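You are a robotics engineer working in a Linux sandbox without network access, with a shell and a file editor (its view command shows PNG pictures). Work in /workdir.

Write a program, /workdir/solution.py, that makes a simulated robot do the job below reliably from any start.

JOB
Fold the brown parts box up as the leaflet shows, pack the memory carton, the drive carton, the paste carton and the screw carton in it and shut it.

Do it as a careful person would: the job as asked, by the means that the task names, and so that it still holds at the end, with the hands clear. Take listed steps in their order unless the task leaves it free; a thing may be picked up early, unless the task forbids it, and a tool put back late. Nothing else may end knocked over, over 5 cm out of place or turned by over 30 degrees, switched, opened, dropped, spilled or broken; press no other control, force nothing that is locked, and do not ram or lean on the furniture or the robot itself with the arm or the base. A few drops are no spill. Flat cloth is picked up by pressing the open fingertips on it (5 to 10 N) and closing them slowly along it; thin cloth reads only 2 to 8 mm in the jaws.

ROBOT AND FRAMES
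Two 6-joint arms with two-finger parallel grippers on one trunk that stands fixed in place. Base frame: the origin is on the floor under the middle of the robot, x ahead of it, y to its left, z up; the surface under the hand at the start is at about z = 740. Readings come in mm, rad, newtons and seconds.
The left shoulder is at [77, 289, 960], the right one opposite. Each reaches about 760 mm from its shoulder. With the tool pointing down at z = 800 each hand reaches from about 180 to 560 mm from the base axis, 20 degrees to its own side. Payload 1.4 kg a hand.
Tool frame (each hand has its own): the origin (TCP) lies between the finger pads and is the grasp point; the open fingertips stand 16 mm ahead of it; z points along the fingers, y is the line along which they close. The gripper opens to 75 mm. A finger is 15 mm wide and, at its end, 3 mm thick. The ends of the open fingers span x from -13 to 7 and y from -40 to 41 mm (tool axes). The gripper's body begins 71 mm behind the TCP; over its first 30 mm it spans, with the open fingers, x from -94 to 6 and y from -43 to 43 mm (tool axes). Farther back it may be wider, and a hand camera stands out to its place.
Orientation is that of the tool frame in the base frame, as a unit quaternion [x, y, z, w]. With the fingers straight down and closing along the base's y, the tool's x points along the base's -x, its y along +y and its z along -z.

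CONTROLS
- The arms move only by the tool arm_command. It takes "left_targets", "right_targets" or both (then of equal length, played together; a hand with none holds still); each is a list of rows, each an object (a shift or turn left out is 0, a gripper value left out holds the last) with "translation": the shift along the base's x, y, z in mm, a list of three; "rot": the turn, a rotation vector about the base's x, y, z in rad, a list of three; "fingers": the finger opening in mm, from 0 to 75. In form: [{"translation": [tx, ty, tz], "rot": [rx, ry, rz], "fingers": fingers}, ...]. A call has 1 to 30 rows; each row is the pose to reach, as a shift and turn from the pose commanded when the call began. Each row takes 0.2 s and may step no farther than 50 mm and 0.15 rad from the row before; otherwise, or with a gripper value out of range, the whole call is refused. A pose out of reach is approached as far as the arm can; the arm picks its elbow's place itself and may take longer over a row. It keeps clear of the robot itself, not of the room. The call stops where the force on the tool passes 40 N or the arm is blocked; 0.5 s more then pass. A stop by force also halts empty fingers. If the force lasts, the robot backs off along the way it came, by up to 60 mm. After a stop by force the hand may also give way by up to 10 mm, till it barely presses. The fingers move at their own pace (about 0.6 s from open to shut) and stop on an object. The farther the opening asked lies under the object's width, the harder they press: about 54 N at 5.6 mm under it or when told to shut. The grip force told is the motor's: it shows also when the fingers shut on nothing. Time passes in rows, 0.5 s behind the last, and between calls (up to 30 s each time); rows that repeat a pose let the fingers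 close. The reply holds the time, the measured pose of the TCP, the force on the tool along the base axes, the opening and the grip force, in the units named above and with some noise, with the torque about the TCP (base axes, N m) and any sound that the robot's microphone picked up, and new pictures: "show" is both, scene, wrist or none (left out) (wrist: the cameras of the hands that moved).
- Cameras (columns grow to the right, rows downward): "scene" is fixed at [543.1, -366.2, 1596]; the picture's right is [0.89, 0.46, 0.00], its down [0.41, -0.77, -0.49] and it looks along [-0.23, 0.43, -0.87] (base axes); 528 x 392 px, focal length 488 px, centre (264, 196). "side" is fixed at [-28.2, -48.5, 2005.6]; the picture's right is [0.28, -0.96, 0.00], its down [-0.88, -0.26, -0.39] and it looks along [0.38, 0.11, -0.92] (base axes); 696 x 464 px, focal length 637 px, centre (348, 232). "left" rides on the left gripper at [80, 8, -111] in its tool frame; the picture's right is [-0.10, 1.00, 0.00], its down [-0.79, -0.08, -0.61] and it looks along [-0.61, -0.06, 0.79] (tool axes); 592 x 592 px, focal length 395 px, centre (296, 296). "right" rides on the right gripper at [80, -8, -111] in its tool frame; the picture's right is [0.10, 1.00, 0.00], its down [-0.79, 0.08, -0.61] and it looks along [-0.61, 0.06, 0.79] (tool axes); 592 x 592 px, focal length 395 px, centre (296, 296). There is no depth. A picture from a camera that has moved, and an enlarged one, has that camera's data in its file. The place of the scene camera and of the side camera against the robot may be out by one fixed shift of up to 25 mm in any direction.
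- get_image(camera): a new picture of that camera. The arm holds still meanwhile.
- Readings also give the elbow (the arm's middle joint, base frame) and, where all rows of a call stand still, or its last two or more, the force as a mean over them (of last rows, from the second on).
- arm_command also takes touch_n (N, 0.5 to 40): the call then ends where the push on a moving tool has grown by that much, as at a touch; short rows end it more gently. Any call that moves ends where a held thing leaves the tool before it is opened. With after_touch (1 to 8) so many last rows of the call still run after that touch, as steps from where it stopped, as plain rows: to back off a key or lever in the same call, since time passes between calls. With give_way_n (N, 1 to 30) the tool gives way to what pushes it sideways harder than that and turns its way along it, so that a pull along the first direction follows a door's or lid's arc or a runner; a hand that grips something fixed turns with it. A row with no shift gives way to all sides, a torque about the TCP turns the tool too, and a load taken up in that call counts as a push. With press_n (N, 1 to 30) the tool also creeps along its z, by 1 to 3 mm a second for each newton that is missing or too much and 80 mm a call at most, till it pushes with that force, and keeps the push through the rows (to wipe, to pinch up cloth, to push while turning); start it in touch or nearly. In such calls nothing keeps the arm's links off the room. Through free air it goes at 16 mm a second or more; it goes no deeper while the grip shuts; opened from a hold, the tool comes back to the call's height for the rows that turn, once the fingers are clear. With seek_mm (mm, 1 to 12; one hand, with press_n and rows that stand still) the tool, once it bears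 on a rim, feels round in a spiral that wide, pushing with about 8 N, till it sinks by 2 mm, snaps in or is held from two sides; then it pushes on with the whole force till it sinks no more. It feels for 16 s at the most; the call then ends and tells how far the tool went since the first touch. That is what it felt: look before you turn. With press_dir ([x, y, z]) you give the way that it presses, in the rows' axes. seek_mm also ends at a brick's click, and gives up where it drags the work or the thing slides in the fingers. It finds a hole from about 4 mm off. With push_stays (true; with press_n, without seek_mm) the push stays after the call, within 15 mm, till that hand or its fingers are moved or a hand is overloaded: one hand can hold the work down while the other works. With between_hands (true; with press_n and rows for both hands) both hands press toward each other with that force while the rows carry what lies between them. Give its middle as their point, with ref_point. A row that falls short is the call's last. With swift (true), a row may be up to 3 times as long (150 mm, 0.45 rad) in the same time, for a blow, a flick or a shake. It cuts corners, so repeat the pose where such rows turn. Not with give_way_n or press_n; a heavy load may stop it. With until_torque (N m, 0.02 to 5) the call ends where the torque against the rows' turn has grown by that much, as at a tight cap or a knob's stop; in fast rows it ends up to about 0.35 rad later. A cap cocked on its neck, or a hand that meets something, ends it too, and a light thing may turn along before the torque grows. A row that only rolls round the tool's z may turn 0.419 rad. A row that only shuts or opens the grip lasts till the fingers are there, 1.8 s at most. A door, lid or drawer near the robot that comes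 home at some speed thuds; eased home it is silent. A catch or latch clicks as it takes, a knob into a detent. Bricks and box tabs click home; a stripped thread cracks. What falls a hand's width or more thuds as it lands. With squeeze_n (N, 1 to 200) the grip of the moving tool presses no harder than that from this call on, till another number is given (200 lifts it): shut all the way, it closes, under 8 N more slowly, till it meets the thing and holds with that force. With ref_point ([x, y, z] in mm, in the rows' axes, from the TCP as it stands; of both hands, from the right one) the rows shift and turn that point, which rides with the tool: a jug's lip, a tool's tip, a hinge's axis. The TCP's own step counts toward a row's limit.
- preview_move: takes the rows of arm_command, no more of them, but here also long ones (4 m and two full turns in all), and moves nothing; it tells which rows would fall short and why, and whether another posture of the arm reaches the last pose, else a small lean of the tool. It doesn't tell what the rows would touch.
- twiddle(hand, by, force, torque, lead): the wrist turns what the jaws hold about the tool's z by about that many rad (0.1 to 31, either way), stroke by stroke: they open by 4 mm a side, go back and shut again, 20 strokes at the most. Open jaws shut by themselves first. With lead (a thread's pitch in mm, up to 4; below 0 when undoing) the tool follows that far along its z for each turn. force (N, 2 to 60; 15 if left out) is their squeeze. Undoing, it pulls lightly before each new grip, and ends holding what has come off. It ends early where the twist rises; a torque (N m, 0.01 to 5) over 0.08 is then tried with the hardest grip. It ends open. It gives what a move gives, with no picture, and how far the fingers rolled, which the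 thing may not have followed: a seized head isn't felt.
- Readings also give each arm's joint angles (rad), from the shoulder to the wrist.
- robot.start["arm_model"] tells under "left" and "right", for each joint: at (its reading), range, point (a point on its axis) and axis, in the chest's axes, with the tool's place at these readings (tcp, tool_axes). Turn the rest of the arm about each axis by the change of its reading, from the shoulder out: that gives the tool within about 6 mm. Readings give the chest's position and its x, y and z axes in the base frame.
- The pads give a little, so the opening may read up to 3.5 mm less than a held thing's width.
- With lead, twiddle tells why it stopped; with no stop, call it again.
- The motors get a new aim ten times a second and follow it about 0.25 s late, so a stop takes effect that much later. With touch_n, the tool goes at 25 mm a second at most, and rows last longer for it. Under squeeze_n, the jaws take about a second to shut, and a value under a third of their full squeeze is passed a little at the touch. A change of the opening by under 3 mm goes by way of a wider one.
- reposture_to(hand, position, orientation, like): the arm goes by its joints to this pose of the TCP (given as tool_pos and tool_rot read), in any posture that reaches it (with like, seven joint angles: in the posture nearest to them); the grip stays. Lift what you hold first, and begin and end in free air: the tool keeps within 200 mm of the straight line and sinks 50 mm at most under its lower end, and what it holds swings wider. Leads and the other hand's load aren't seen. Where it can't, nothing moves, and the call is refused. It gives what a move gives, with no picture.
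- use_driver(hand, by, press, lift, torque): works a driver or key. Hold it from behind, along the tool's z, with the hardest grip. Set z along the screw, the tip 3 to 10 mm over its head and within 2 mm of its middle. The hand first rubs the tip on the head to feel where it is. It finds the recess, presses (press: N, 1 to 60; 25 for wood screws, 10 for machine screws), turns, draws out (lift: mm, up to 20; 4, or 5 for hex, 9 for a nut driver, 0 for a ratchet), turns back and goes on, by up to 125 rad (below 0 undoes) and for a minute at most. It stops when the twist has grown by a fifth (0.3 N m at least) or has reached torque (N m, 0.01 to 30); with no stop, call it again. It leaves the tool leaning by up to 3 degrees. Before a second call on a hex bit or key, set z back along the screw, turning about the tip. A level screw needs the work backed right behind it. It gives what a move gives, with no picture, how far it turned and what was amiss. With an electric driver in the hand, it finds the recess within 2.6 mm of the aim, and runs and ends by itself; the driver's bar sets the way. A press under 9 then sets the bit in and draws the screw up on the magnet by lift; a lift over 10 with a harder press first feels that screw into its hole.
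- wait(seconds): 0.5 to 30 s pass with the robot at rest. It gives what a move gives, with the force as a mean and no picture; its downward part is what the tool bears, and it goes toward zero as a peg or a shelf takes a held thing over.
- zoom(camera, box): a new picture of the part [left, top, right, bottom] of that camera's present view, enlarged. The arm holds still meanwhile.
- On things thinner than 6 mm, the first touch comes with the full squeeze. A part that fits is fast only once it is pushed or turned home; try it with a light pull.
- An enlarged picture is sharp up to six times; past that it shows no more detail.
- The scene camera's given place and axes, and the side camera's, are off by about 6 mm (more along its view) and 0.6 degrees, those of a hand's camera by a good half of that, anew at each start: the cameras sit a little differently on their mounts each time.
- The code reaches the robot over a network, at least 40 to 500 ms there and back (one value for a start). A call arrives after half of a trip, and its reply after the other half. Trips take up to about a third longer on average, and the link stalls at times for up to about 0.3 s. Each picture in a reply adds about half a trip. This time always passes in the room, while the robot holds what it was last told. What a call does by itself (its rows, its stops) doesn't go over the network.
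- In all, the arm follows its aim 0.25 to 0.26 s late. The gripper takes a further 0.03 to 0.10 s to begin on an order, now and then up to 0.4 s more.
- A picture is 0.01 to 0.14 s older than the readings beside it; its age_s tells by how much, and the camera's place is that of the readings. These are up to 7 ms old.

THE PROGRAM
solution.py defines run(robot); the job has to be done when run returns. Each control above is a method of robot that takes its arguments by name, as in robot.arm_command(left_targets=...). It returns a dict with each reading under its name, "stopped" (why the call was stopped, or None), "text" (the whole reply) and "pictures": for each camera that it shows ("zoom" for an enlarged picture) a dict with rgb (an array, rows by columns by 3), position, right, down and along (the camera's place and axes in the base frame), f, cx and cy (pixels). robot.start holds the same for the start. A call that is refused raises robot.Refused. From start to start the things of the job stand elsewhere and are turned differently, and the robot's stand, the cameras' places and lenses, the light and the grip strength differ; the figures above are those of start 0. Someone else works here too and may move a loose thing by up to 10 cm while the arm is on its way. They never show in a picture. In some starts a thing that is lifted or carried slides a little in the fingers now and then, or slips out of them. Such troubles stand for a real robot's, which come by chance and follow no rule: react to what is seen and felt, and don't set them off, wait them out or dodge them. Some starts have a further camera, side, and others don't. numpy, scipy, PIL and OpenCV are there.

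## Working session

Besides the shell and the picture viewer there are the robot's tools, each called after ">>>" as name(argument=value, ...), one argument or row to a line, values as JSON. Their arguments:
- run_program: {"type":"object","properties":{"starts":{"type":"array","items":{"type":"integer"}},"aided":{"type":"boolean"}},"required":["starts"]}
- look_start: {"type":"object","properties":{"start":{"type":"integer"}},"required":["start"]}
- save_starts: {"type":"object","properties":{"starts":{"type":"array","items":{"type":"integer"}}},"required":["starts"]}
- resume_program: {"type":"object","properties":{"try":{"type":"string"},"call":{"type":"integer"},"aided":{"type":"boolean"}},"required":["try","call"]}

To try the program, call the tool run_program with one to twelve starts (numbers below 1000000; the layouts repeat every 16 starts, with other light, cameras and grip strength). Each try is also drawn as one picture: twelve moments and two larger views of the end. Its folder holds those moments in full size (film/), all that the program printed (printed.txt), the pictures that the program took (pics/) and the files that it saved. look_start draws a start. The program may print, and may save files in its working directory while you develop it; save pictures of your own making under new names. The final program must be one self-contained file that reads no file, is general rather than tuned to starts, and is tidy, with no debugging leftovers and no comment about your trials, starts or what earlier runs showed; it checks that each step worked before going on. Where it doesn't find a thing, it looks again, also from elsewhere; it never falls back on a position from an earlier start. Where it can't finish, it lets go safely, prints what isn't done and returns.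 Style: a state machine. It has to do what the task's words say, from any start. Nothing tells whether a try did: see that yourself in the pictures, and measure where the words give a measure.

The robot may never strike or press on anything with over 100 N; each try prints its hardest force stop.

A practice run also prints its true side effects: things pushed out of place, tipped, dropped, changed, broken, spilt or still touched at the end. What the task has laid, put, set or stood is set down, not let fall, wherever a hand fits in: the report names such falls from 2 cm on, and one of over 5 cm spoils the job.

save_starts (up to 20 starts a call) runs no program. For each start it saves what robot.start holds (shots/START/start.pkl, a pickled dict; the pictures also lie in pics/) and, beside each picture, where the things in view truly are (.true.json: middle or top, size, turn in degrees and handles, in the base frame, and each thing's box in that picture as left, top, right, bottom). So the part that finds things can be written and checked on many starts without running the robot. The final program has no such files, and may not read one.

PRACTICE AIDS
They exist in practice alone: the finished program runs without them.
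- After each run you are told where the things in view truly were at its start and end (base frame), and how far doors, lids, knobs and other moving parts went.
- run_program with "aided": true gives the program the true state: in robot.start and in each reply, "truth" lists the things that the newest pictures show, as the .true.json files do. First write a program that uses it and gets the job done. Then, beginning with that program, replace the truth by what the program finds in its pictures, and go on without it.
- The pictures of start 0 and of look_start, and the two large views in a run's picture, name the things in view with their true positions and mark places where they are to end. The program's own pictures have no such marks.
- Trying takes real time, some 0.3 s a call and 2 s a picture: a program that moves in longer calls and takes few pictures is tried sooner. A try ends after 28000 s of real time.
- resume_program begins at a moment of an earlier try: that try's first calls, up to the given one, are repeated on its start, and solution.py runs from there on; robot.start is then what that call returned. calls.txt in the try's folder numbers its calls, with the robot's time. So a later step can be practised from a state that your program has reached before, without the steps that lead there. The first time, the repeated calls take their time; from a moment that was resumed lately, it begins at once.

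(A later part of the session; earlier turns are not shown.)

```bash
cd /workdir && cat src/c_*.py src/d_*.py
```

```text
# ---------------------------------------------------------------- pictures

def camera_pose(picture):
    axes = np.c_[picture["right"], picture["down"], picture["along"]]
    return pose(picture["position"], Rotation.from_matrix(axes).as_matrix())


def gripper_solids(width):
    """Convex pieces of a gripper in its tool frame; the last two are its motor and its camera."""
    sections = ((16, -5, 3), (-8, -28, 7), (-36, -56, 18), (-48, -94, 23), (-62, -94, 23))
    solids = []
    for sign in (-1, 1):
        rings = [block((back, 6.5), (sign * width / 2, sign * (width / 2 + thick)), (z,))
                 for z, back, thick in sections]
        solids += [np.r_[a, b] for a, b in zip(rings, rings[1:])]
    reach = max(43, width / 2 + 23)
    return solids + [block((-94, 6), (-reach, reach), (-66, -57)), block((-94, 6), (-43, 43), (-82, -62)),
                     block((-74, -15), (-29, 29), (-185, -82)), block((-15, 100), (-20, 20), (-130, -100))]


class View:
    """A picture with the true pose of its camera."""

    def __init__(self, picture, where, side=None):
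        self.rgb = picture["rgb"]
        self.pose = where
        self.side = side
        self.f = picture["f"]
        self.centre = vec(picture["cx"], picture["cy"]) - 0.5
        self.smooth = cv2.GaussianBlur(self.rgb.astype(np.float32), (0, 0), 0.7)
        red, _, blue = cv2.split(self.smooth)
        self.brown = (red - blue) / (red + blue + 20)
        self.clear = np.ones(self.rgb.shape[:2], np.uint8)

    def project(self, points):
        """Pixels and depths of world points."""
        return self.project_local(apply(inverse(self.pose), points))

    def project_local(self, points):
        depth = points[..., 2]
        return self.centre + self.f * points[..., :2] / np.maximum(depth, 5.0)[..., None], depth

    def on_level(self, pixels, z):
        """The world points at height z that these pixels show."""
        pixels = (np.asarray(pixels, float) - self.centre) / self.f
        rays = np.concatenate([pixels, np.ones_like(pixels[..., :1])], -1) @ self.pose[:3, :3].T
        return self.pose[:3, 3] + rays * ((z - self.pose[2, 3]) / np.minimum(rays[..., 2:], -1e-3))

    def hide_robot(self, arms):
        """Mark the pixels that the arms cover."""
        for side, arm in arms.items():
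            own, tool = side == self.side, arm.actual
            solids = [apply(tool, solid) for solid in gripper_solids(arm.width)]
            if own:
                solids = solids[:-2]
            else:
                joints = arm.skeleton(arm.joints(tool))[0]
                ball = block((-32, 32), (-32, 32), (-32, 32))
                solids += [np.r_[a + ball, b + ball] for a, b in zip(joints, joints[1:])]
            for solid in solids:
                pixels, depth = self.project(solid)
                if (depth > 15).sum() > 2:
                    hull = cv2.convexHull(np.clip(pixels[depth > 15], -9000, 9000).astype(np.int32))
                    cv2.fillConvexPoly(self.clear, hull, 0)
                    rim = (4 if own else 8) * self.f / max(depth.mean(), 100)
                    cv2.polylines(self.clear, [hull], True, 0, int(rim) + 1)

    @staticmethod
    def sample(image, pixels, border=cv2.BORDER_REPLICATE):
        grid = np.asarray(pixels, np.float32)
        flat = grid.reshape(len(grid), -1, 2)
        values = cv2.remap(image, flat[..., 0], flat[..., 1], cv2.INTER_LINEAR, borderMode=border)
        return values.reshape(grid.shape[:-1] + image.shape[2:])

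    def shows(self, points):
        pixels, depth = self.project(points)
        return (depth > 25) & (self.sample(self.clear, pixels, cv2.BORDER_CONSTANT) > 0)

    def from_above(self, image, xs, ys, z):
        """An image laid out on a level grid (rows along y), and where the grid is in view."""
        grid = np.stack([*np.meshgrid(xs, ys), np.full((len(ys), len(xs)), z)], -1)
        return self.sample(image, self.project(grid)[0]), self.shows(grid)


# ---------------------------------------------------------------- the box

CARD = 3.0  # thickness of the board


def mirrored(half):
    return half + [(-u, v) for u, v in reversed(half)]


def die_cut():
    """The panels as name: (parent, point on the crease, axis that folds it up, outline).

    The box frame has its origin under the middle of the floor, x toward the right side and
    y toward the lid.
    """
    panels = {
        "floor": (None, None, None, mirrored([(86.7, -71.5), (86.7, 71.5)])),
        "front wall": ("floor", (0, -71.5), -X, mirrored([(86.2, -120.5), (86.2, -71.5)])),
        "wall top": ("front wall", (0, -120.5), -X, mirrored([(82.5, -127.5), (82.5, -120.5)])),
        "inner wall": ("wall top", (0, -127.5), -X, mirrored(
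            [(29, -172.7), (31, -175.8), (63, -175.8), (65, -172.7), (80.5, -172.7), (82.5, -127.5)])),
        "back wall": ("floor", (0, 71.5), X, mirrored([(86.4, 71.5), (86.4, 121)])),
        "lid": ("back wall", (0, 121), X, mirrored([(81.5, 121), (81.5, 253)])),
        "lid flap": ("lid", (0, 253), X, mirrored([(76.5, 253), (65.5, 294)])),
    }
    for side, s in (("left", -1), ("right", 1)):
        ear = [(89.5, 68), (134, 68), (134, 104.5), (123.5, 125), (89.5, 125)]
        wing = [(81.5, 128), (92, 131), (101, 138.5), (113, 153), (122.5, 173), (122.5, 231), (81.5, 246)]
        for name, parent, crease, axis, outline in (
                ("side", "floor", (86.7, 0), -s * Y, [(86.7, -68), (135.5, -68), (135.5, 68), (86.7, 68)]),
                ("front ear", side + " side", (0, -68), -X, [(u, -v) for u, v in reversed(ear)]),
                ("back ear", side + " side", (0, 68), X, ear),
                ("lid wing", "lid", (81.5, 0), -s * Y, wing)):
            panels[f"{side} {name}"] = (parent, (s * crease[0], crease[1]), axis,
                                        [(s * u, v) for u, v in outline[::s]])
    return panels


PANELS = die_cut()
ROLLED = {"front wall": 90.0, "wall top": 81.0, "inner wall": 98.0}
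SHUT = {"back wall": 88.0, "lid": 92.0, "lid flap": 87.0}
SLOTS = [[(a, -62), (b, -62), (b, -66.5), (a, -66.5)] for a, b in ((29, 65.5), (-65.5, -29))]


def borne_by(name):
    """A panel and all those that hang on it."""
    return [name] + [other for child, panel in PANELS.items() if panel[0] == name for other in borne_by(child)]


def cut_edges(spacing=4.0):
    """Points along the blank's cut edges: place, outward normal and panel of each."""
    points, normals, owners = [], [], []
    for name, (_, _, _, outline) in PANELS.items():
        creases = [(vec(*at), axis[:2]) for other, (parent, at, axis, _) in PANELS.items()
                   if parent and name in (other, parent)]
        for ring in [outline] + (SLOTS if name == "floor" else []):
            for a, b in zip(np.array(ring, float), np.roll(np.array(ring, float), -1, 0)):
                length, along = np.linalg.norm(b - a), unit(b - a)
                out = vec(along[1], -along[0])
                if length < 8 or any(abs(out @ axis) + abs((a - at) @ out) < 0.01 for at, axis in creases):
                    continue
                for distance in np.linspace(3, length - 3, max(2, int(length / spacing))):
                    points.append((*(a + distance * along), 0))
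                    normals.append((*out, 0))
                    owners.append(name)
    return np.array(points), np.array(normals), np.array(owners)


EDGE_POINTS, EDGE_NORMALS, EDGE_OWNERS = cut_edges()


def panel_poses(angles):
    """For each panel, the pose that takes its points on the flat blank into the box frame."""
    poses = {"floor": np.eye(4)}
    for name, (parent, crease, axis, _) in PANELS.items():
        if parent:
            fold = from_rotvec(axis * np.radians(angles.get(name, 0.0)))
            poses[name] = poses[parent] @ about((*crease, CARD / 2), fold)
    return poses


def panel_map():
    """A picture of the flat blank, at two cells to the mm, that holds each panel's number."""
    picture = np.full((1024, 600), -1, np.int8)
    for number, (_, _, _, outline) in enumerate(PANELS.values()):
        cv2.fillPoly(picture, [np.round(2 * np.array(outline) + (300, 400)).astype(np.int32)], number)
    return picture


PANEL_MAP = panel_map()


def panel_at(points):
    """The numbers of the panels under points of the flat blank, or -1."""
    return PANEL_MAP[np.clip(2 * points[..., 1] + 400.5, 0, 1023).astype(int),
                     np.clip(2 * points[..., 0] + 300.5, 0, 599).astype(int)]


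def on_panel(name, points):
    return panel_at(points) == list(PANELS).index(name)


class Box:
    """Where the box is (x, y, yaw), and how far each of its creases is bent."""

    def __init__(self):
        self.place = None
        self.bench = None  # where it has to be for the present work
        self.angles = {name: 0.0 for name in PANELS if name != "floor"}
        self.loose = set()  # the panels that may have moved since they lay flat
        self.locked = False

    @property
    def pose(self):
        return on_table(*self.place)

    @property
    def curl(self):
        """How far the inner wall is turned against the front wall."""
        return self.angles["wall top"] + self.angles["inner wall"]

    @property
    def gape(self):
        """How far the lid is from lying level on the box."""
        return 180 - self.angles["back wall"] - self.angles["lid"]

    def lock(self):
        """With the tabs in their slots, the front wall and the sides can't move any more."""
        fixed = {name: 90.0 for name in PANELS if "front" in name or "side" in name}
        fixed.update(ROLLED)
        self.angles.update(fixed)
        self.loose -= set(fixed)
        self.locked = True

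    def corners(self):
        """For each panel, the corners of its outline in the box frame."""
        return {name: apply(panel, [(u, v, CARD / 2) for u, v in PANELS[name][3]])
                for name, panel in panel_poses(self.angles).items()}

    def cloud(self):
        """Points all over the panels, in the box frame."""
        flat = block(np.arange(-135, 136, 3), np.arange(-174, 295, 3), (CARD / 2,))
        return np.concatenate([apply(panel, flat[on_panel(name, flat)]) for name, panel in panel_poses(self.angles).items()])

    def has(self, place):
        """Whether a place on the table is on the box's floor."""
        return bool(on_panel("floor", apply(inverse(self.pose), (*place[:2], TABLE_Z))))

    def is_at_bench(self, slack=1.0):
        return bool((np.abs(self.place - self.bench) < slack * vec(6, 9, 3)).all())

    def clearance(self, side):
        """The height at which a hand passes over the box. The right one stays in front of the lid."""
        return max(75.0, *(corners[:, 2].max() + 24 for name, corners in self.corners().items()
                           if side == "left" or "lid" not in name))


def match_blank(view, centre, reach, yaws, cell=4.0):
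    """Where the flat blank's outline fits a picture best: (score, x, y, yaw)."""
    half = int(330 / cell)
    span = np.arange(-half - int(reach / cell), half + int(reach / cell) + 1) * cell
    brown, seen = view.from_above(view.brown, centre[0] + span, centre[1] + span, TABLE_Z + CARD)
    brown = cv2.GaussianBlur(np.clip(brown, -0.1, 0.3), (0, 0), 1.5)
    seen = cv2.erode(seen.astype(np.uint8), np.ones((5, 5), np.uint8))
    slope = np.dstack([cv2.Sobel(brown, cv2.CV_32F, 1, 0), cv2.Sobel(brown, cv2.CV_32F, 0, 1)])
    slope *= seen[..., None]
    best = (-np.inf,)
    for yaw in yaws:
        shape = np.zeros((2 * half + 1,) * 2, np.float32)
        for _, _, _, outline in PANELS.values():
            corners = np.array(outline) @ turn(Z, yaw)[:2, :2].T / cell + half
            cv2.fillPoly(shape, [np.round(corners).astype(np.int32)], 1.0)
        pattern = np.dstack([cv2.Sobel(shape, cv2.CV_32F, 1, 0), cv2.Sobel(shape, cv2.CV_32F, 0, 1)])
        _, score, _, (column, row) = cv2.minMaxLoc(cv2.matchTemplate(slope, pattern, cv2.TM_CCORR))
        best = max(best, (score, centre[0] + span[column + half], centre[1] + span[row + half], yaw))
    return best


def sight_blank(view, guess, searches=(24, 16, 12, 8, 6, 4, 4)):
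    """Fit the flat blank's edges. Returns its pose in the camera's frame, the weight matrix of
    that pose (for a nudge of the camera) and how many edge points agree with it."""
    seen = inverse(view.pose) @ guess
    for search in searches:
        points = EDGE_POINTS.copy()
        points[((inverse(seen)[:3, 3] - points) * EDGE_NORMALS).sum(1) < 0, 2] = CARD
        local = apply(seen, points)
        pixels, depth = view.project_local(local)
        along = view.project_local(apply(seen, points + np.cross(EDGE_NORMALS, Z)))[0] - pixels
        across = unit(np.c_[along[:, 1], -along[:, 0]])
        steps = np.arange(-search - 1, search + 1.1, 0.5)
        profile = view.sample(view.brown, pixels[:, None] + steps[:, None] * across[:, None])
        drop, steps = profile[:, :-4] - profile[:, 4:], steps[2:-2]
        pick = (drop * (1 - 0.4 * np.abs(steps) / search)).argmax(1)
        found = pixels + across * steps[pick, None]
        use = ((depth > 30) & (drop[np.arange(len(pick)), pick] > 0.06)
               & (view.sample(view.clear, found, cv2.BORDER_CONSTANT) > 0))
        if use.sum() < 20:
            return seen, np.zeros((6, 6)), 0

        def misses(six):
            moved = view.project_local(apply(nudge(six), local[use]))[0]
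            return ((moved - found[use]) * across[use]).sum(1)

        six = np.zeros(6)
        for _ in range(5):
            miss, slope = jacobian(misses, six)
            weighted = slope.T / (1 + (6 * miss / search) ** 2)
            six -= np.linalg.solve(weighted @ slope + 0.02 * np.eye(6), weighted @ miss)
        seen = nudge(six) @ seen
    good = np.abs(miss) < 1.2
    spread = 4 * np.linalg.inv(slope[good].T @ slope[good] + 1e-4 * np.eye(6))
    spread += np.diag(vec(0.8, 0.8, 0.8, 0.2, 0.2, 0.2) ** 2)
    return seen, np.linalg.cholesky(np.linalg.inv(spread)).T, int(good.sum())


def finger_peaks(width):
    """The points of the two fingers that stand highest in the hand's picture."""
    return block((4.5,), (-width / 2 - 2, width / 2 + 2), (17.0,))


def sight_fingers(arm, views):
    """The rays to the open fingers' peaks, which stay dark in all pictures, or None."""
    light = np.max([view.smooth[..., 0] for view in views], axis=0)
    view, peaks = views[0], []
    expected = view.project_local(apply(inverse(arm.mount), finger_peaks(arm.width)))[0]
    for pixel in expected:
        corner = np.round(pixel - (45, 40)).astype(int)
        patch = light[corner[1]:corner[1] + 85, corner[0]:corner[0] + 90]
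        behind, finger = np.median(patch[:40]), np.percentile(patch[-12:], 6)
        dark = (patch < 0.45 * behind + 0.55 * finger).astype(np.uint8)
        _, labels, stats, _ = cv2.connectedComponentsWithStats(dark)
        if behind < 1.4 * finger or len(stats) < 2:
            return None
        rows, columns = np.nonzero(labels == 1 + stats[1:, cv2.CC_STAT_AREA].argmax())
        peaks.append(corner + vec(columns[rows <= rows.min() + 2].mean(), rows.min() - 0.5))
    shifts = peaks - expected
    if np.abs(shifts).max() > 34 or (np.abs(shifts[0] - shifts[1]) > (36, 7)).any():
        return None
    return (peaks - view.centre) / view.f


def calibrate(arms, sightings, fingers, place):
    """Find both arms' errors from what the hands saw. Returns the flat blank's place, and how
    far each sighting is from agreeing with it."""
    count = len(Arm.SPREAD)

    def split(x):
        return {side: x[3 + i * count:3 + (i + 1) * count] * Arm.SPREAD for i, side in enumerate(HANDS)}

    def misses(x):
        errors, blank, out = split(x), on_table(*x[:3]), [x[3:], (x[:3] - place) / 100]
        for side, arm in arms.items():
            out.append((arm.true_pose(arm.joints(arm.home), errors[side]) - arm.home)[:3, 3] / 5)
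        for side, width, rays in fingers:
            peaks = apply(inverse(arms[side].mount @ nudge(errors[side][9:15])), finger_peaks(width))
            out.append((peaks[:, :2] / peaks[:, 2:] - rays).ravel() / vec(0.002, 0.005, 0.002, 0.005))
        for side, q, seen, weight in sightings:
            arm, error = arms[side], errors[side]
            gap = inverse(arm.true_pose(q, error) @ arm.mount @ nudge(error[9:15])) @ blank @ inverse(seen)
            out.append(weight @ six_of(gap))
        return np.concatenate(out)

    x = np.concatenate([place] + [arms[side].errors / Arm.SPREAD for side in HANDS])
    skip = len(x) + 6 + 4 * len(fingers)
    for tolerance in (100, 10, 4, 4):
        miss, slope = jacobian(misses, x)
        size = np.linalg.norm(miss[skip:].reshape(-1, 6), axis=1)
        weighted = slope.T * np.r_[np.ones(skip), np.repeat(1 / (1 + (size / tolerance) ** 2), 6)]
        x = x - np.linalg.solve(weighted @ slope, weighted @ miss)
    for side, errors in split(x).items():
        arms[side].errors = errors
    return x[:3], size
```

```bash
cd /workdir && cat src/f_*.py src/g_*.py
```

```text
# ---------------------------------------------------------------- the cartons and the table

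BEARINGS = np.array([level(angle)[:2] for angle in range(0, 360, 10)])


def tint(colour, rgb):
    """How strongly each pixel has a colour, from about 0 to 0.3."""
    # Card in deep shadow is as orange as the paste carton, only darker.
    red, green, blue = cv2.split(rgb / (rgb.sum(2, keepdims=True) + 30).clip(220 * (colour == "orange")))
    return {"green": green - np.maximum(red, blue), "blue": blue - (red + green) / 2 - 0.02,
            "orange": np.minimum(red - green, 2 * (green - blue)) - 0.03, "white": rgb.min(2) / 1000}[colour]


def fit_block(hull, eye, size):
    """Fit a block that rests on the table to its outline, as cast on the table from the eye.
    Returns the misfit and the block's x, y and yaw."""
    yaws = np.arange(0, 180, 1.5)
    axes = np.stack([np.c_[cosd(yaws), sind(yaws)], np.c_[-sind(yaws), cosd(yaws)]], 1)
    corners = (vec((1, 1), (-1, 1), (-1, -1), (1, -1)) * size[:2] / 2) @ axes
    scale = (eye[2] - TABLE_Z) / (eye[2] - TABLE_Z - size[2])
    extent = (hull @ BEARINGS.T).max(0)
    top = (scale * corners @ BEARINGS.T).max(1)
    feet = (corners + (eye[:2] - hull.mean(0)) * (1 - 1 / scale)) @ BEARINGS.T
    # A side face may be too dark to show.
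    outlines = [top, np.maximum(top, feet.max(1))] + [np.maximum(top, feet[:, [k - 1, k]].max(1)) for k in range(4)]
    miss = extent - np.array(outlines)
    middle = miss @ BEARINGS * 2 / len(BEARINGS)
    miss -= middle @ BEARINGS.T
    misfit = np.hypot(miss.std(2), 0.4 * miss.mean(2))
    best = np.unravel_index(misfit.argmin(), misfit.shape)
    return misfit[best], vec(*(eye[:2] + (middle[best] - eye[:2]) / scale), yaws[best[1]])


class Carton:
    """A carton, its place (x, y, yaw) if known, and its slot in the box frame."""

    def __init__(self, name, colour, size, slot):
        self.name, self.colour, self.slot = name, colour, slot
        self.size = vec(*size)  # length, width and height as it rests
        self.rests = [self.size[order] for order in ([0, 1, 2], [0, 2, 1], [1, 2, 0])]
        self.place = None
        self.former = []  # the places from which it has been moved
        self.stowed = None  # its pose in the box frame, while it lies in the box
        self.dropped = False  # it was lifted, and has not been set down since

    @property
    def pose(self):
        return on_table(*self.place)

    def corners(self, where):
        return apply(where, block((-0.5, 0.5), (-0.5, 0.5), (0, 1)) * self.size)

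    def is_inside(self):
        """Whether it lies in the box, clear of where the lid, its wings and its flap come down."""
        if self.stowed is None:
            return False
        u, v, z = self.corners(self.stowed).T
        return bool(np.abs(u).max() < 78 and -57 < v.min() and v.max() < 70 and z.max() < 44)

    def is_packed(self):
        return self.is_inside() and not self.dropped

    def note_box(self, box):
        self.stowed = inverse(box.pose) @ self.pose if self.place is not None and box.has(self.place) else None

    def follow_box(self, box):
        if self.stowed is not None:
            where = box.pose @ self.stowed
            self.place = vec(*where[:2, 3], heading(where[:, 0]))

    def gaps(self, points):
        beyond = np.abs(apply(inverse(self.pose), points) - Z * self.size / 2) - self.size / 2
        return np.linalg.norm(beyond.clip(0), axis=-1)

    def footprints(self, places):
        """Points all over the carton's waist, for each of some places."""
        waist = block(np.linspace(-0.5, 0.5, 9), np.linspace(-0.5, 0.5, 4), (0.5,)) * self.size
        x, y, yaw = np.array(places).T[..., None]
        return np.stack([x + waist[:, 0] * cosd(yaw) - waist[:, 1] * sind(yaw),
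                         y + waist[:, 0] * sind(yaw) + waist[:, 1] * cosd(yaw), 0 * x + waist[:, 2] + TABLE_Z], -1)

    def sightings(self, view, centre, reach, cell=1.0):
        """The patches of a view that may be this carton, as (misfit, place, size)."""
        span = np.arange(-reach, reach, cell)
        rgb, seen = view.from_above(view.smooth, centre[0] + span, centre[1] + span, TABLE_Z)
        strength, square = tint(self.colour, rgb), np.ones((3, 3), np.uint8)
        seen[[0, -1]] = seen[:, [0, -1]] = False
        for least in np.geomspace(0.03, 0.24, 20):
            patches = cv2.morphologyEx(((strength > least) & seen).astype(np.uint8), cv2.MORPH_CLOSE, square)
            for contour in cv2.findContours(patches, cv2.RETR_LIST, cv2.CHAIN_APPROX_SIMPLE)[0]:
                hull = cv2.convexHull(contour)
                if not 900 < cv2.contourArea(hull) * cell ** 2 < min(7000, 1.7 * cv2.contourArea(contour) * cell ** 2):
                    continue
                inside = cv2.fillConvexPoly(np.zeros_like(patches), hull, 1)
                ring = cv2.dilate(inside, square, iterations=4) > cv2.dilate(inside, square)
                own, around = np.percentile(strength[inside > 0], 70), np.median(strength[ring])
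                if not seen[ring].all() or own < max(1.22 * around, 0.08 * (self.colour != "white")):
                    continue
                for doubt, size in zip((0, 0.5, 0.8), self.rests):
                    misfit, place = fit_block(centre[:2] + span[hull[:, 0]], view.pose[:3, 3], size)
                    yield misfit + doubt, place, size

    def find(self, views, centre, reach):
        """Look for the carton within reach of a point. Its place is None if it isn't there."""
        def passes(misfit, place, size):
            expected = np.linalg.norm(place[:2] - centre[:2]) < 8 and np.array_equal(size, self.size)
            return misfit < (2.6 if expected else 1.6)

        found = [sighting for view in views for sighting in self.sightings(view, centre, reach) if passes(*sighting)]
        _, self.place, self.size = min(found, key=lambda sighting: sighting[0], default=(0, None, self.size))
        return self.place is not None


class Table:
    """Where the table top is bare, but for the box and the cartons, and where its front edge is."""

    CELL = 4.0
    XS, YS = np.arange(160, 880, CELL), np.arange(-420, 300, CELL)
    # The leaflets stand behind the table's front part. In it, only the nearest row of things is taken to be low.
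    LOW, ROW, FRONT_PART = 30.0, 105.0, 285.0

    def __init__(self):
        self.edge = 0.0
        self.distances = None

    def cells(self, points):
        return (points[..., :2] - (self.XS[0], self.YS[0])) / self.CELL

    def patches(self, view):
        """The cells that a view shows, those that have the table's colour, and those that are surely table."""
        layers, seen = view.from_above(np.dstack([view.brown, view.smooth.sum(2)]), self.XS, self.YS, TABLE_Z)
        brown, light = cv2.split(cv2.medianBlur(layers[..., [0, 1, 1]].copy(), 3))[:2]
        smooth = cv2.morphologyEx(layers[..., 1].copy(), cv2.MORPH_GRADIENT, np.ones((2, 2))) < 0.13 * light
        near = seen & (self.XS < max(self.edge, 240) + self.FRONT_PART)
        grey = near & (brown < 0.12)
        if not grey.any():
            return seen, grey, grey
        grey &= np.abs(brown - np.sort(brown[grey])[grey.sum() // 3]) < 0.02
        brown, light = brown - np.median(brown[grey]), light / np.median(light[grey])
        # Shadows are warmer than the lit table.
        grey = seen & (brown > -0.04) & (brown < np.interp(light, (0.5, 0.95), (0.11, 0.03))) & (light < 1.35)
        labels = cv2.connectedComponents(cv2.erode((grey & smooth).astype(np.uint8), np.ones((3, 3))))[1]
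        inner = np.isin(labels, labels[near & (labels > 0)])
        return seen, grey, grey & cv2.dilate(inner.astype(np.uint8), np.ones((5, 5)))

    def find_edge(self, views):
        steps = sum((grey[:, 4:] & (seen & ~grey)[:, :-4]).sum(0) - (grey[:, :-4] & seen[:, 4:]).sum(0)
                    for seen, grey, _ in map(self.patches, views))
        return self.XS[2 + np.convolve(steps, (1, 2, 2, 2, 1), "same")[:70].argmax()]

    def chart(self, views, known):
        """Map the table from some views. Known things, each given by its corners, count as bare table."""
        self.edge = self.edge or self.find_edge(views)
        bare = np.max([self.patches(view)[2] for view in views], axis=0)
        for view in views:
            for corners in known:
                if view.shows(corners).any():
                    shade = self.cells(view.on_level(view.project(corners)[0], TABLE_Z))
                    cv2.fillConvexPoly(bare, cv2.convexHull(np.round(shade).astype(np.int32)), 1)
        self.measure(bare)

    def measure(self, bare):
        free = cv2.morphologyEx(bare, cv2.MORPH_CLOSE, np.ones((5, 5), np.uint8)) * (self.XS > self.edge)
        free = cv2.morphologyEx(free, cv2.MORPH_OPEN, np.ones((7, 7), np.uint8))
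        front = (self.XS > self.edge) & (self.XS < self.edge + self.FRONT_PART)
        nearest = self.YS[((1 - free[:, front]).sum(1) * self.CELL > 70) & (self.YS < -80)].max(initial=self.YS[0])
        low = (self.XS < self.edge + self.FRONT_PART) & (self.YS > nearest - self.ROW)[:, None]
        self.distances = self.CELL * np.dstack([(cv2.distanceTransform(room, cv2.DIST_L2, 5) - 0.75).clip(0, 100)
                                                for room in (free, free | low)])

    def distances_at(self, points):
        """How far the ground under some points is from any other thing, and from any tall one."""
        return np.moveaxis(View.sample(self.distances, self.cells(points)), -1, 0)

    def gaps(self, points):
        to_any, to_tall = self.distances_at(points)
        return np.minimum(to_tall, np.hypot(to_any, (points[..., 2] - TABLE_Z - self.LOW).clip(0)))

    def lies_behind(self, view, points):
        behind = view.on_level(view.project(points)[0], TABLE_Z)
        return (behind[:, 0] > self.edge + 3) & (behind[:, 1] < 450)


# ---------------------------------------------------------------- looking

def view_pose(target, toward, tilt, distance):
    """A tool pose whose camera sees a point, clear of the fingers, along a heading and tilt."""
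    sight = level(toward) * sind(tilt) - Z * cosd(tilt)
    return tip_at(target - distance * sight, attitude(toward, tilt - 20, toward), (80, 0, -111))


class Eyes:
    """Finds the arms' errors, and keeps track of the box."""

    # Places over the flat blank, and attitudes, from which each hand looks at it.
    STATIONS = {
        "left": (((-90, 20, 200), (0, 0, 0)), ((-20, 30, 150), (-70, 0, 0)), ((0, -50, 110), (-20, 25, -60)),
                 ((-40, 60, 150), (50, 0, 0)), ((10, 90, 110), (10, 25, 20)), ((0, -40, 70), (-60, 10, 180)),
                 ((-70, -40, 70), (-80, 15, -90))),
        "right": (((-70, -100, 150), (30, 15, 60)), ((0, -130, 110), (90, 15, 90)), ((-30, -60, 110), (0, 30, 70)),
                  ((20, -60, 120), (60, 35, 50)), ((-20, -140, 80), (70, 15, 20)), ((30, -110, 80), (140, 25, 70))),
    }
    LOOKOUTS = {"left": view_pose(vec(415, 160, TABLE_Z), -42, 37, 420),
                "right": view_pose(vec(415, 130, TABLE_Z), 68, 52, 500)}

    SURVEY = ((400, -220), (400, -50), (590, -30), (610, -210))  # together, views of these show all cartons

    def __init__(self, rig, box, table, cartons):
        self.rig, self.box, self.table, self.cartons = rig, box, table, cartons
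        # For the lookouts and the scene camera, the true pose relative to the supposed one.
        self.fixes = {side: np.eye(4) for side in HANDS}
        self.fit = None  # of the last look

    def is_retired(self, side):
        return np.abs(self.rig.arms[side].aim - self.LOOKOUTS[side]).max() < 3

    def retire(self, side):
        """Bring a hand to its lookout, which is out of the other hand's way."""
        if not self.is_retired(side):
            self.rig.travel(side, self.LOOKOUTS[side], 0, self.box.clearance(side))
        if self.rig.arms[side].unsure:
            self.rig.settle(side)

    def stations(self, side, count):
        """That many poses over the flat blank, each drawn toward the lookout as far as the arm needs."""
        for point, angles in self.STATIONS[side][:count]:
            station = self.box.pose @ tip_at(point, attitude(*angles))
            if side == "right":
                station[1, 3] -= max(0.0, self.box.place[1] - FOLD_Y - 10)
            nearer = (blend(station, self.LOOKOUTS[side], share) for share in np.arange(0, 0.7, 0.1))
            yield from [tool for tool in nearer if self.rig.arms[side].room(tool) > 0.03][:1]

    def calibrate(self, count, needs_fingers):
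        """Look at the flat blank from that many stations a hand, and from the lookouts."""
        rig, box = self.rig, self.box
        sightings, fingers = [], []
        former_place, former_errors = box.place, [arm.errors for arm in rig.arms.values()]

        def sight(side, search):
            view, arm = rig.hand_view(side), rig.arms[side]
            guess = match_blank(view, box.place, 70, box.place[2] + np.arange(-10, 11, 2))[1:] if search else box.place
            seen, weight, agreeing = sight_blank(view, on_table(*guess))
            if agreeing > 80:
                sightings.append((side, arm.joints(arm.reading), seen, weight))
            box.place, misfits = calibrate(rig.arms, sightings, fingers, box.place)
            return view, agreeing > 80 and misfits[-1] < 6 and (misfits < 6).sum() > max(1.6 * count, len(misfits) - 3)

        for side, arm in rig.arms.items():
            views = []
            for station in self.stations(side, count):
                rig.travel(side, station, 75)
                views.append(sight(side, len(views) < 2)[0])
            rays = sight_fingers(arm, views)
            if rays is not None:
                fingers.append((side, arm.width, rays))
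            self.retire(side)
            sight(side, False)
        if not sight("left", False)[1] or needs_fingers and len(fingers) < 2:
            box.place = former_place
            for arm, errors in zip(rig.arms.values(), former_errors):
                arm.errors = errors
            raise Trouble("the views of the blank don't agree")
        self.fix_watchers()

    def watch(self, camera):
        """A view of the box from a hand at its lookout, or from the scene camera."""
        rig = self.rig
        view = rig.hand_view(camera) if camera in HANDS else rig.scene_view(apply(self.box.pose, (0, 50, 0)), 420)
        view.pose = view.pose @ self.fixes.get(camera, np.eye(4))
        return view

    def fix_watchers(self):
        """Make the lookouts and the scene camera agree about the flat blank."""
        box, self.fixes = self.box, {side: np.eye(4) for side in HANDS}
        for camera, shift, swing in (("left", 2, 0.5), ("right", 2, 0.5), ("scene", 15, 0.8)):
            view = self.watch(camera)
            guess = match_blank(view, box.place, 4 * shift, box.place[2] + vec(-2, 0, 2))[1:]
            seen, weight, agreeing = sight_blank(view, on_table(*guess))
            if agreeing > 80 or camera in HANDS:
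                sureness, prior = weight.T @ weight, np.diag(np.repeat((shift, swing), 3) ** -2.0)
                gap = six_of(inverse(view.pose) @ box.pose @ inverse(seen))
                self.fixes[camera] = nudge(np.linalg.solve(sureness + prior, sureness @ gap))

    def find_blank(self):
        for side in HANDS[::-1]:
            self.retire(side)
        self.box.place = vec(*match_blank(self.rig.hand_view("left"), (430, 200), 200, range(-45, 46, 3))[1:])

    def look(self, worked=()):
        """Clear the hands away and find the box anew, after some of its panels were worked on."""
        for side in HANDS[::-1]:
            self.retire(side)
        views = [self.watch(camera) for camera in self.fixes]
        fit = BoxFit(self.box, self.table, views).run(worked)
        if fit.quality < 0.65 * (self.fit.quality if self.fit else 0.3):
            fit = max(fit, BoxFit(self.box, self.table, views).run(worked, 120, 30), key=lambda other: other.quality)
        if fit.quality < 0.15:
            raise Trouble("the box can't be made out")
        self.box.place, self.box.angles, self.fit = fit.place, dict(fit.angles), fit
        for carton in self.cartons:
            carton.follow_box(self.box)

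    def confirm_box(self, side):
        """Make sure, with a hand that has stayed at its lookout, that the box is where it was last seen."""
        if self.is_retired(side) and not self.fit.still_holds(HANDS.index(side), self.watch(side)):
            raise Trouble("the box has been moved")

    def view_of(self, place, beyond=0):
        """Look down at a place on the table with the right hand, as steeply as it can."""
        arm, target = self.rig.arms["right"], vec(*place[:2], TABLE_Z)
        toward = heading(target - arm.base)
        stations = (view_pose(target + beyond * level(toward), toward, tilt, 380) for tilt in range(22, 70, 2))
        station = next((station for station in stations if arm.room(station) > 0.1), self.LOOKOUTS["right"])
        self.rig.travel("right", station, 0, self.box.clearance("right"))
        return self.rig.hand_view("right")

    def spot(self, carton, place, view=None):
        """Look for a carton near a place: in a view, if one is given, and then from above."""
        view, more = view or self.view_of(place, 30), view is not None
        view.pose = pose(-CARD * Z * self.box.has(place)) @ view.pose
        found = carton.find([view], place, 130)
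        carton.note_box(self.box)
        return found or more and self.spot(carton, place)

    def survey(self, aside=(0, 0)):
        """Look the table over for the cartons that aren't packed, and for free room."""
        views = [self.view_of(place) for place in [*np.add(self.SURVEY, aside), self.box.place[:2].clip(None, (450, 80))]]
        for carton in self.cartons:
            if not carton.is_packed():
                carton.find(views, vec(510, -80), 310)
                carton.note_box(self.box)
        known = [carton.corners(carton.pose) for carton in self.cartons if carton.place is not None]
        self.table.chart(views, known + [apply(self.box.pose, corners) for corners in self.box.corners().values()])

    def find_lost_cartons(self):
        """If any carton's place is unknown, look for it, and again from other places."""
        for aside in ((0, 0), (-50, -60), (45, 70), None):
            lost = [carton.name for carton in self.cartons if carton.place is None]
            if lost and aside is None:
                raise Trouble(f"the {' and the '.join(lost)} can't be seen")
            if lost:
                self.survey(aside)
```

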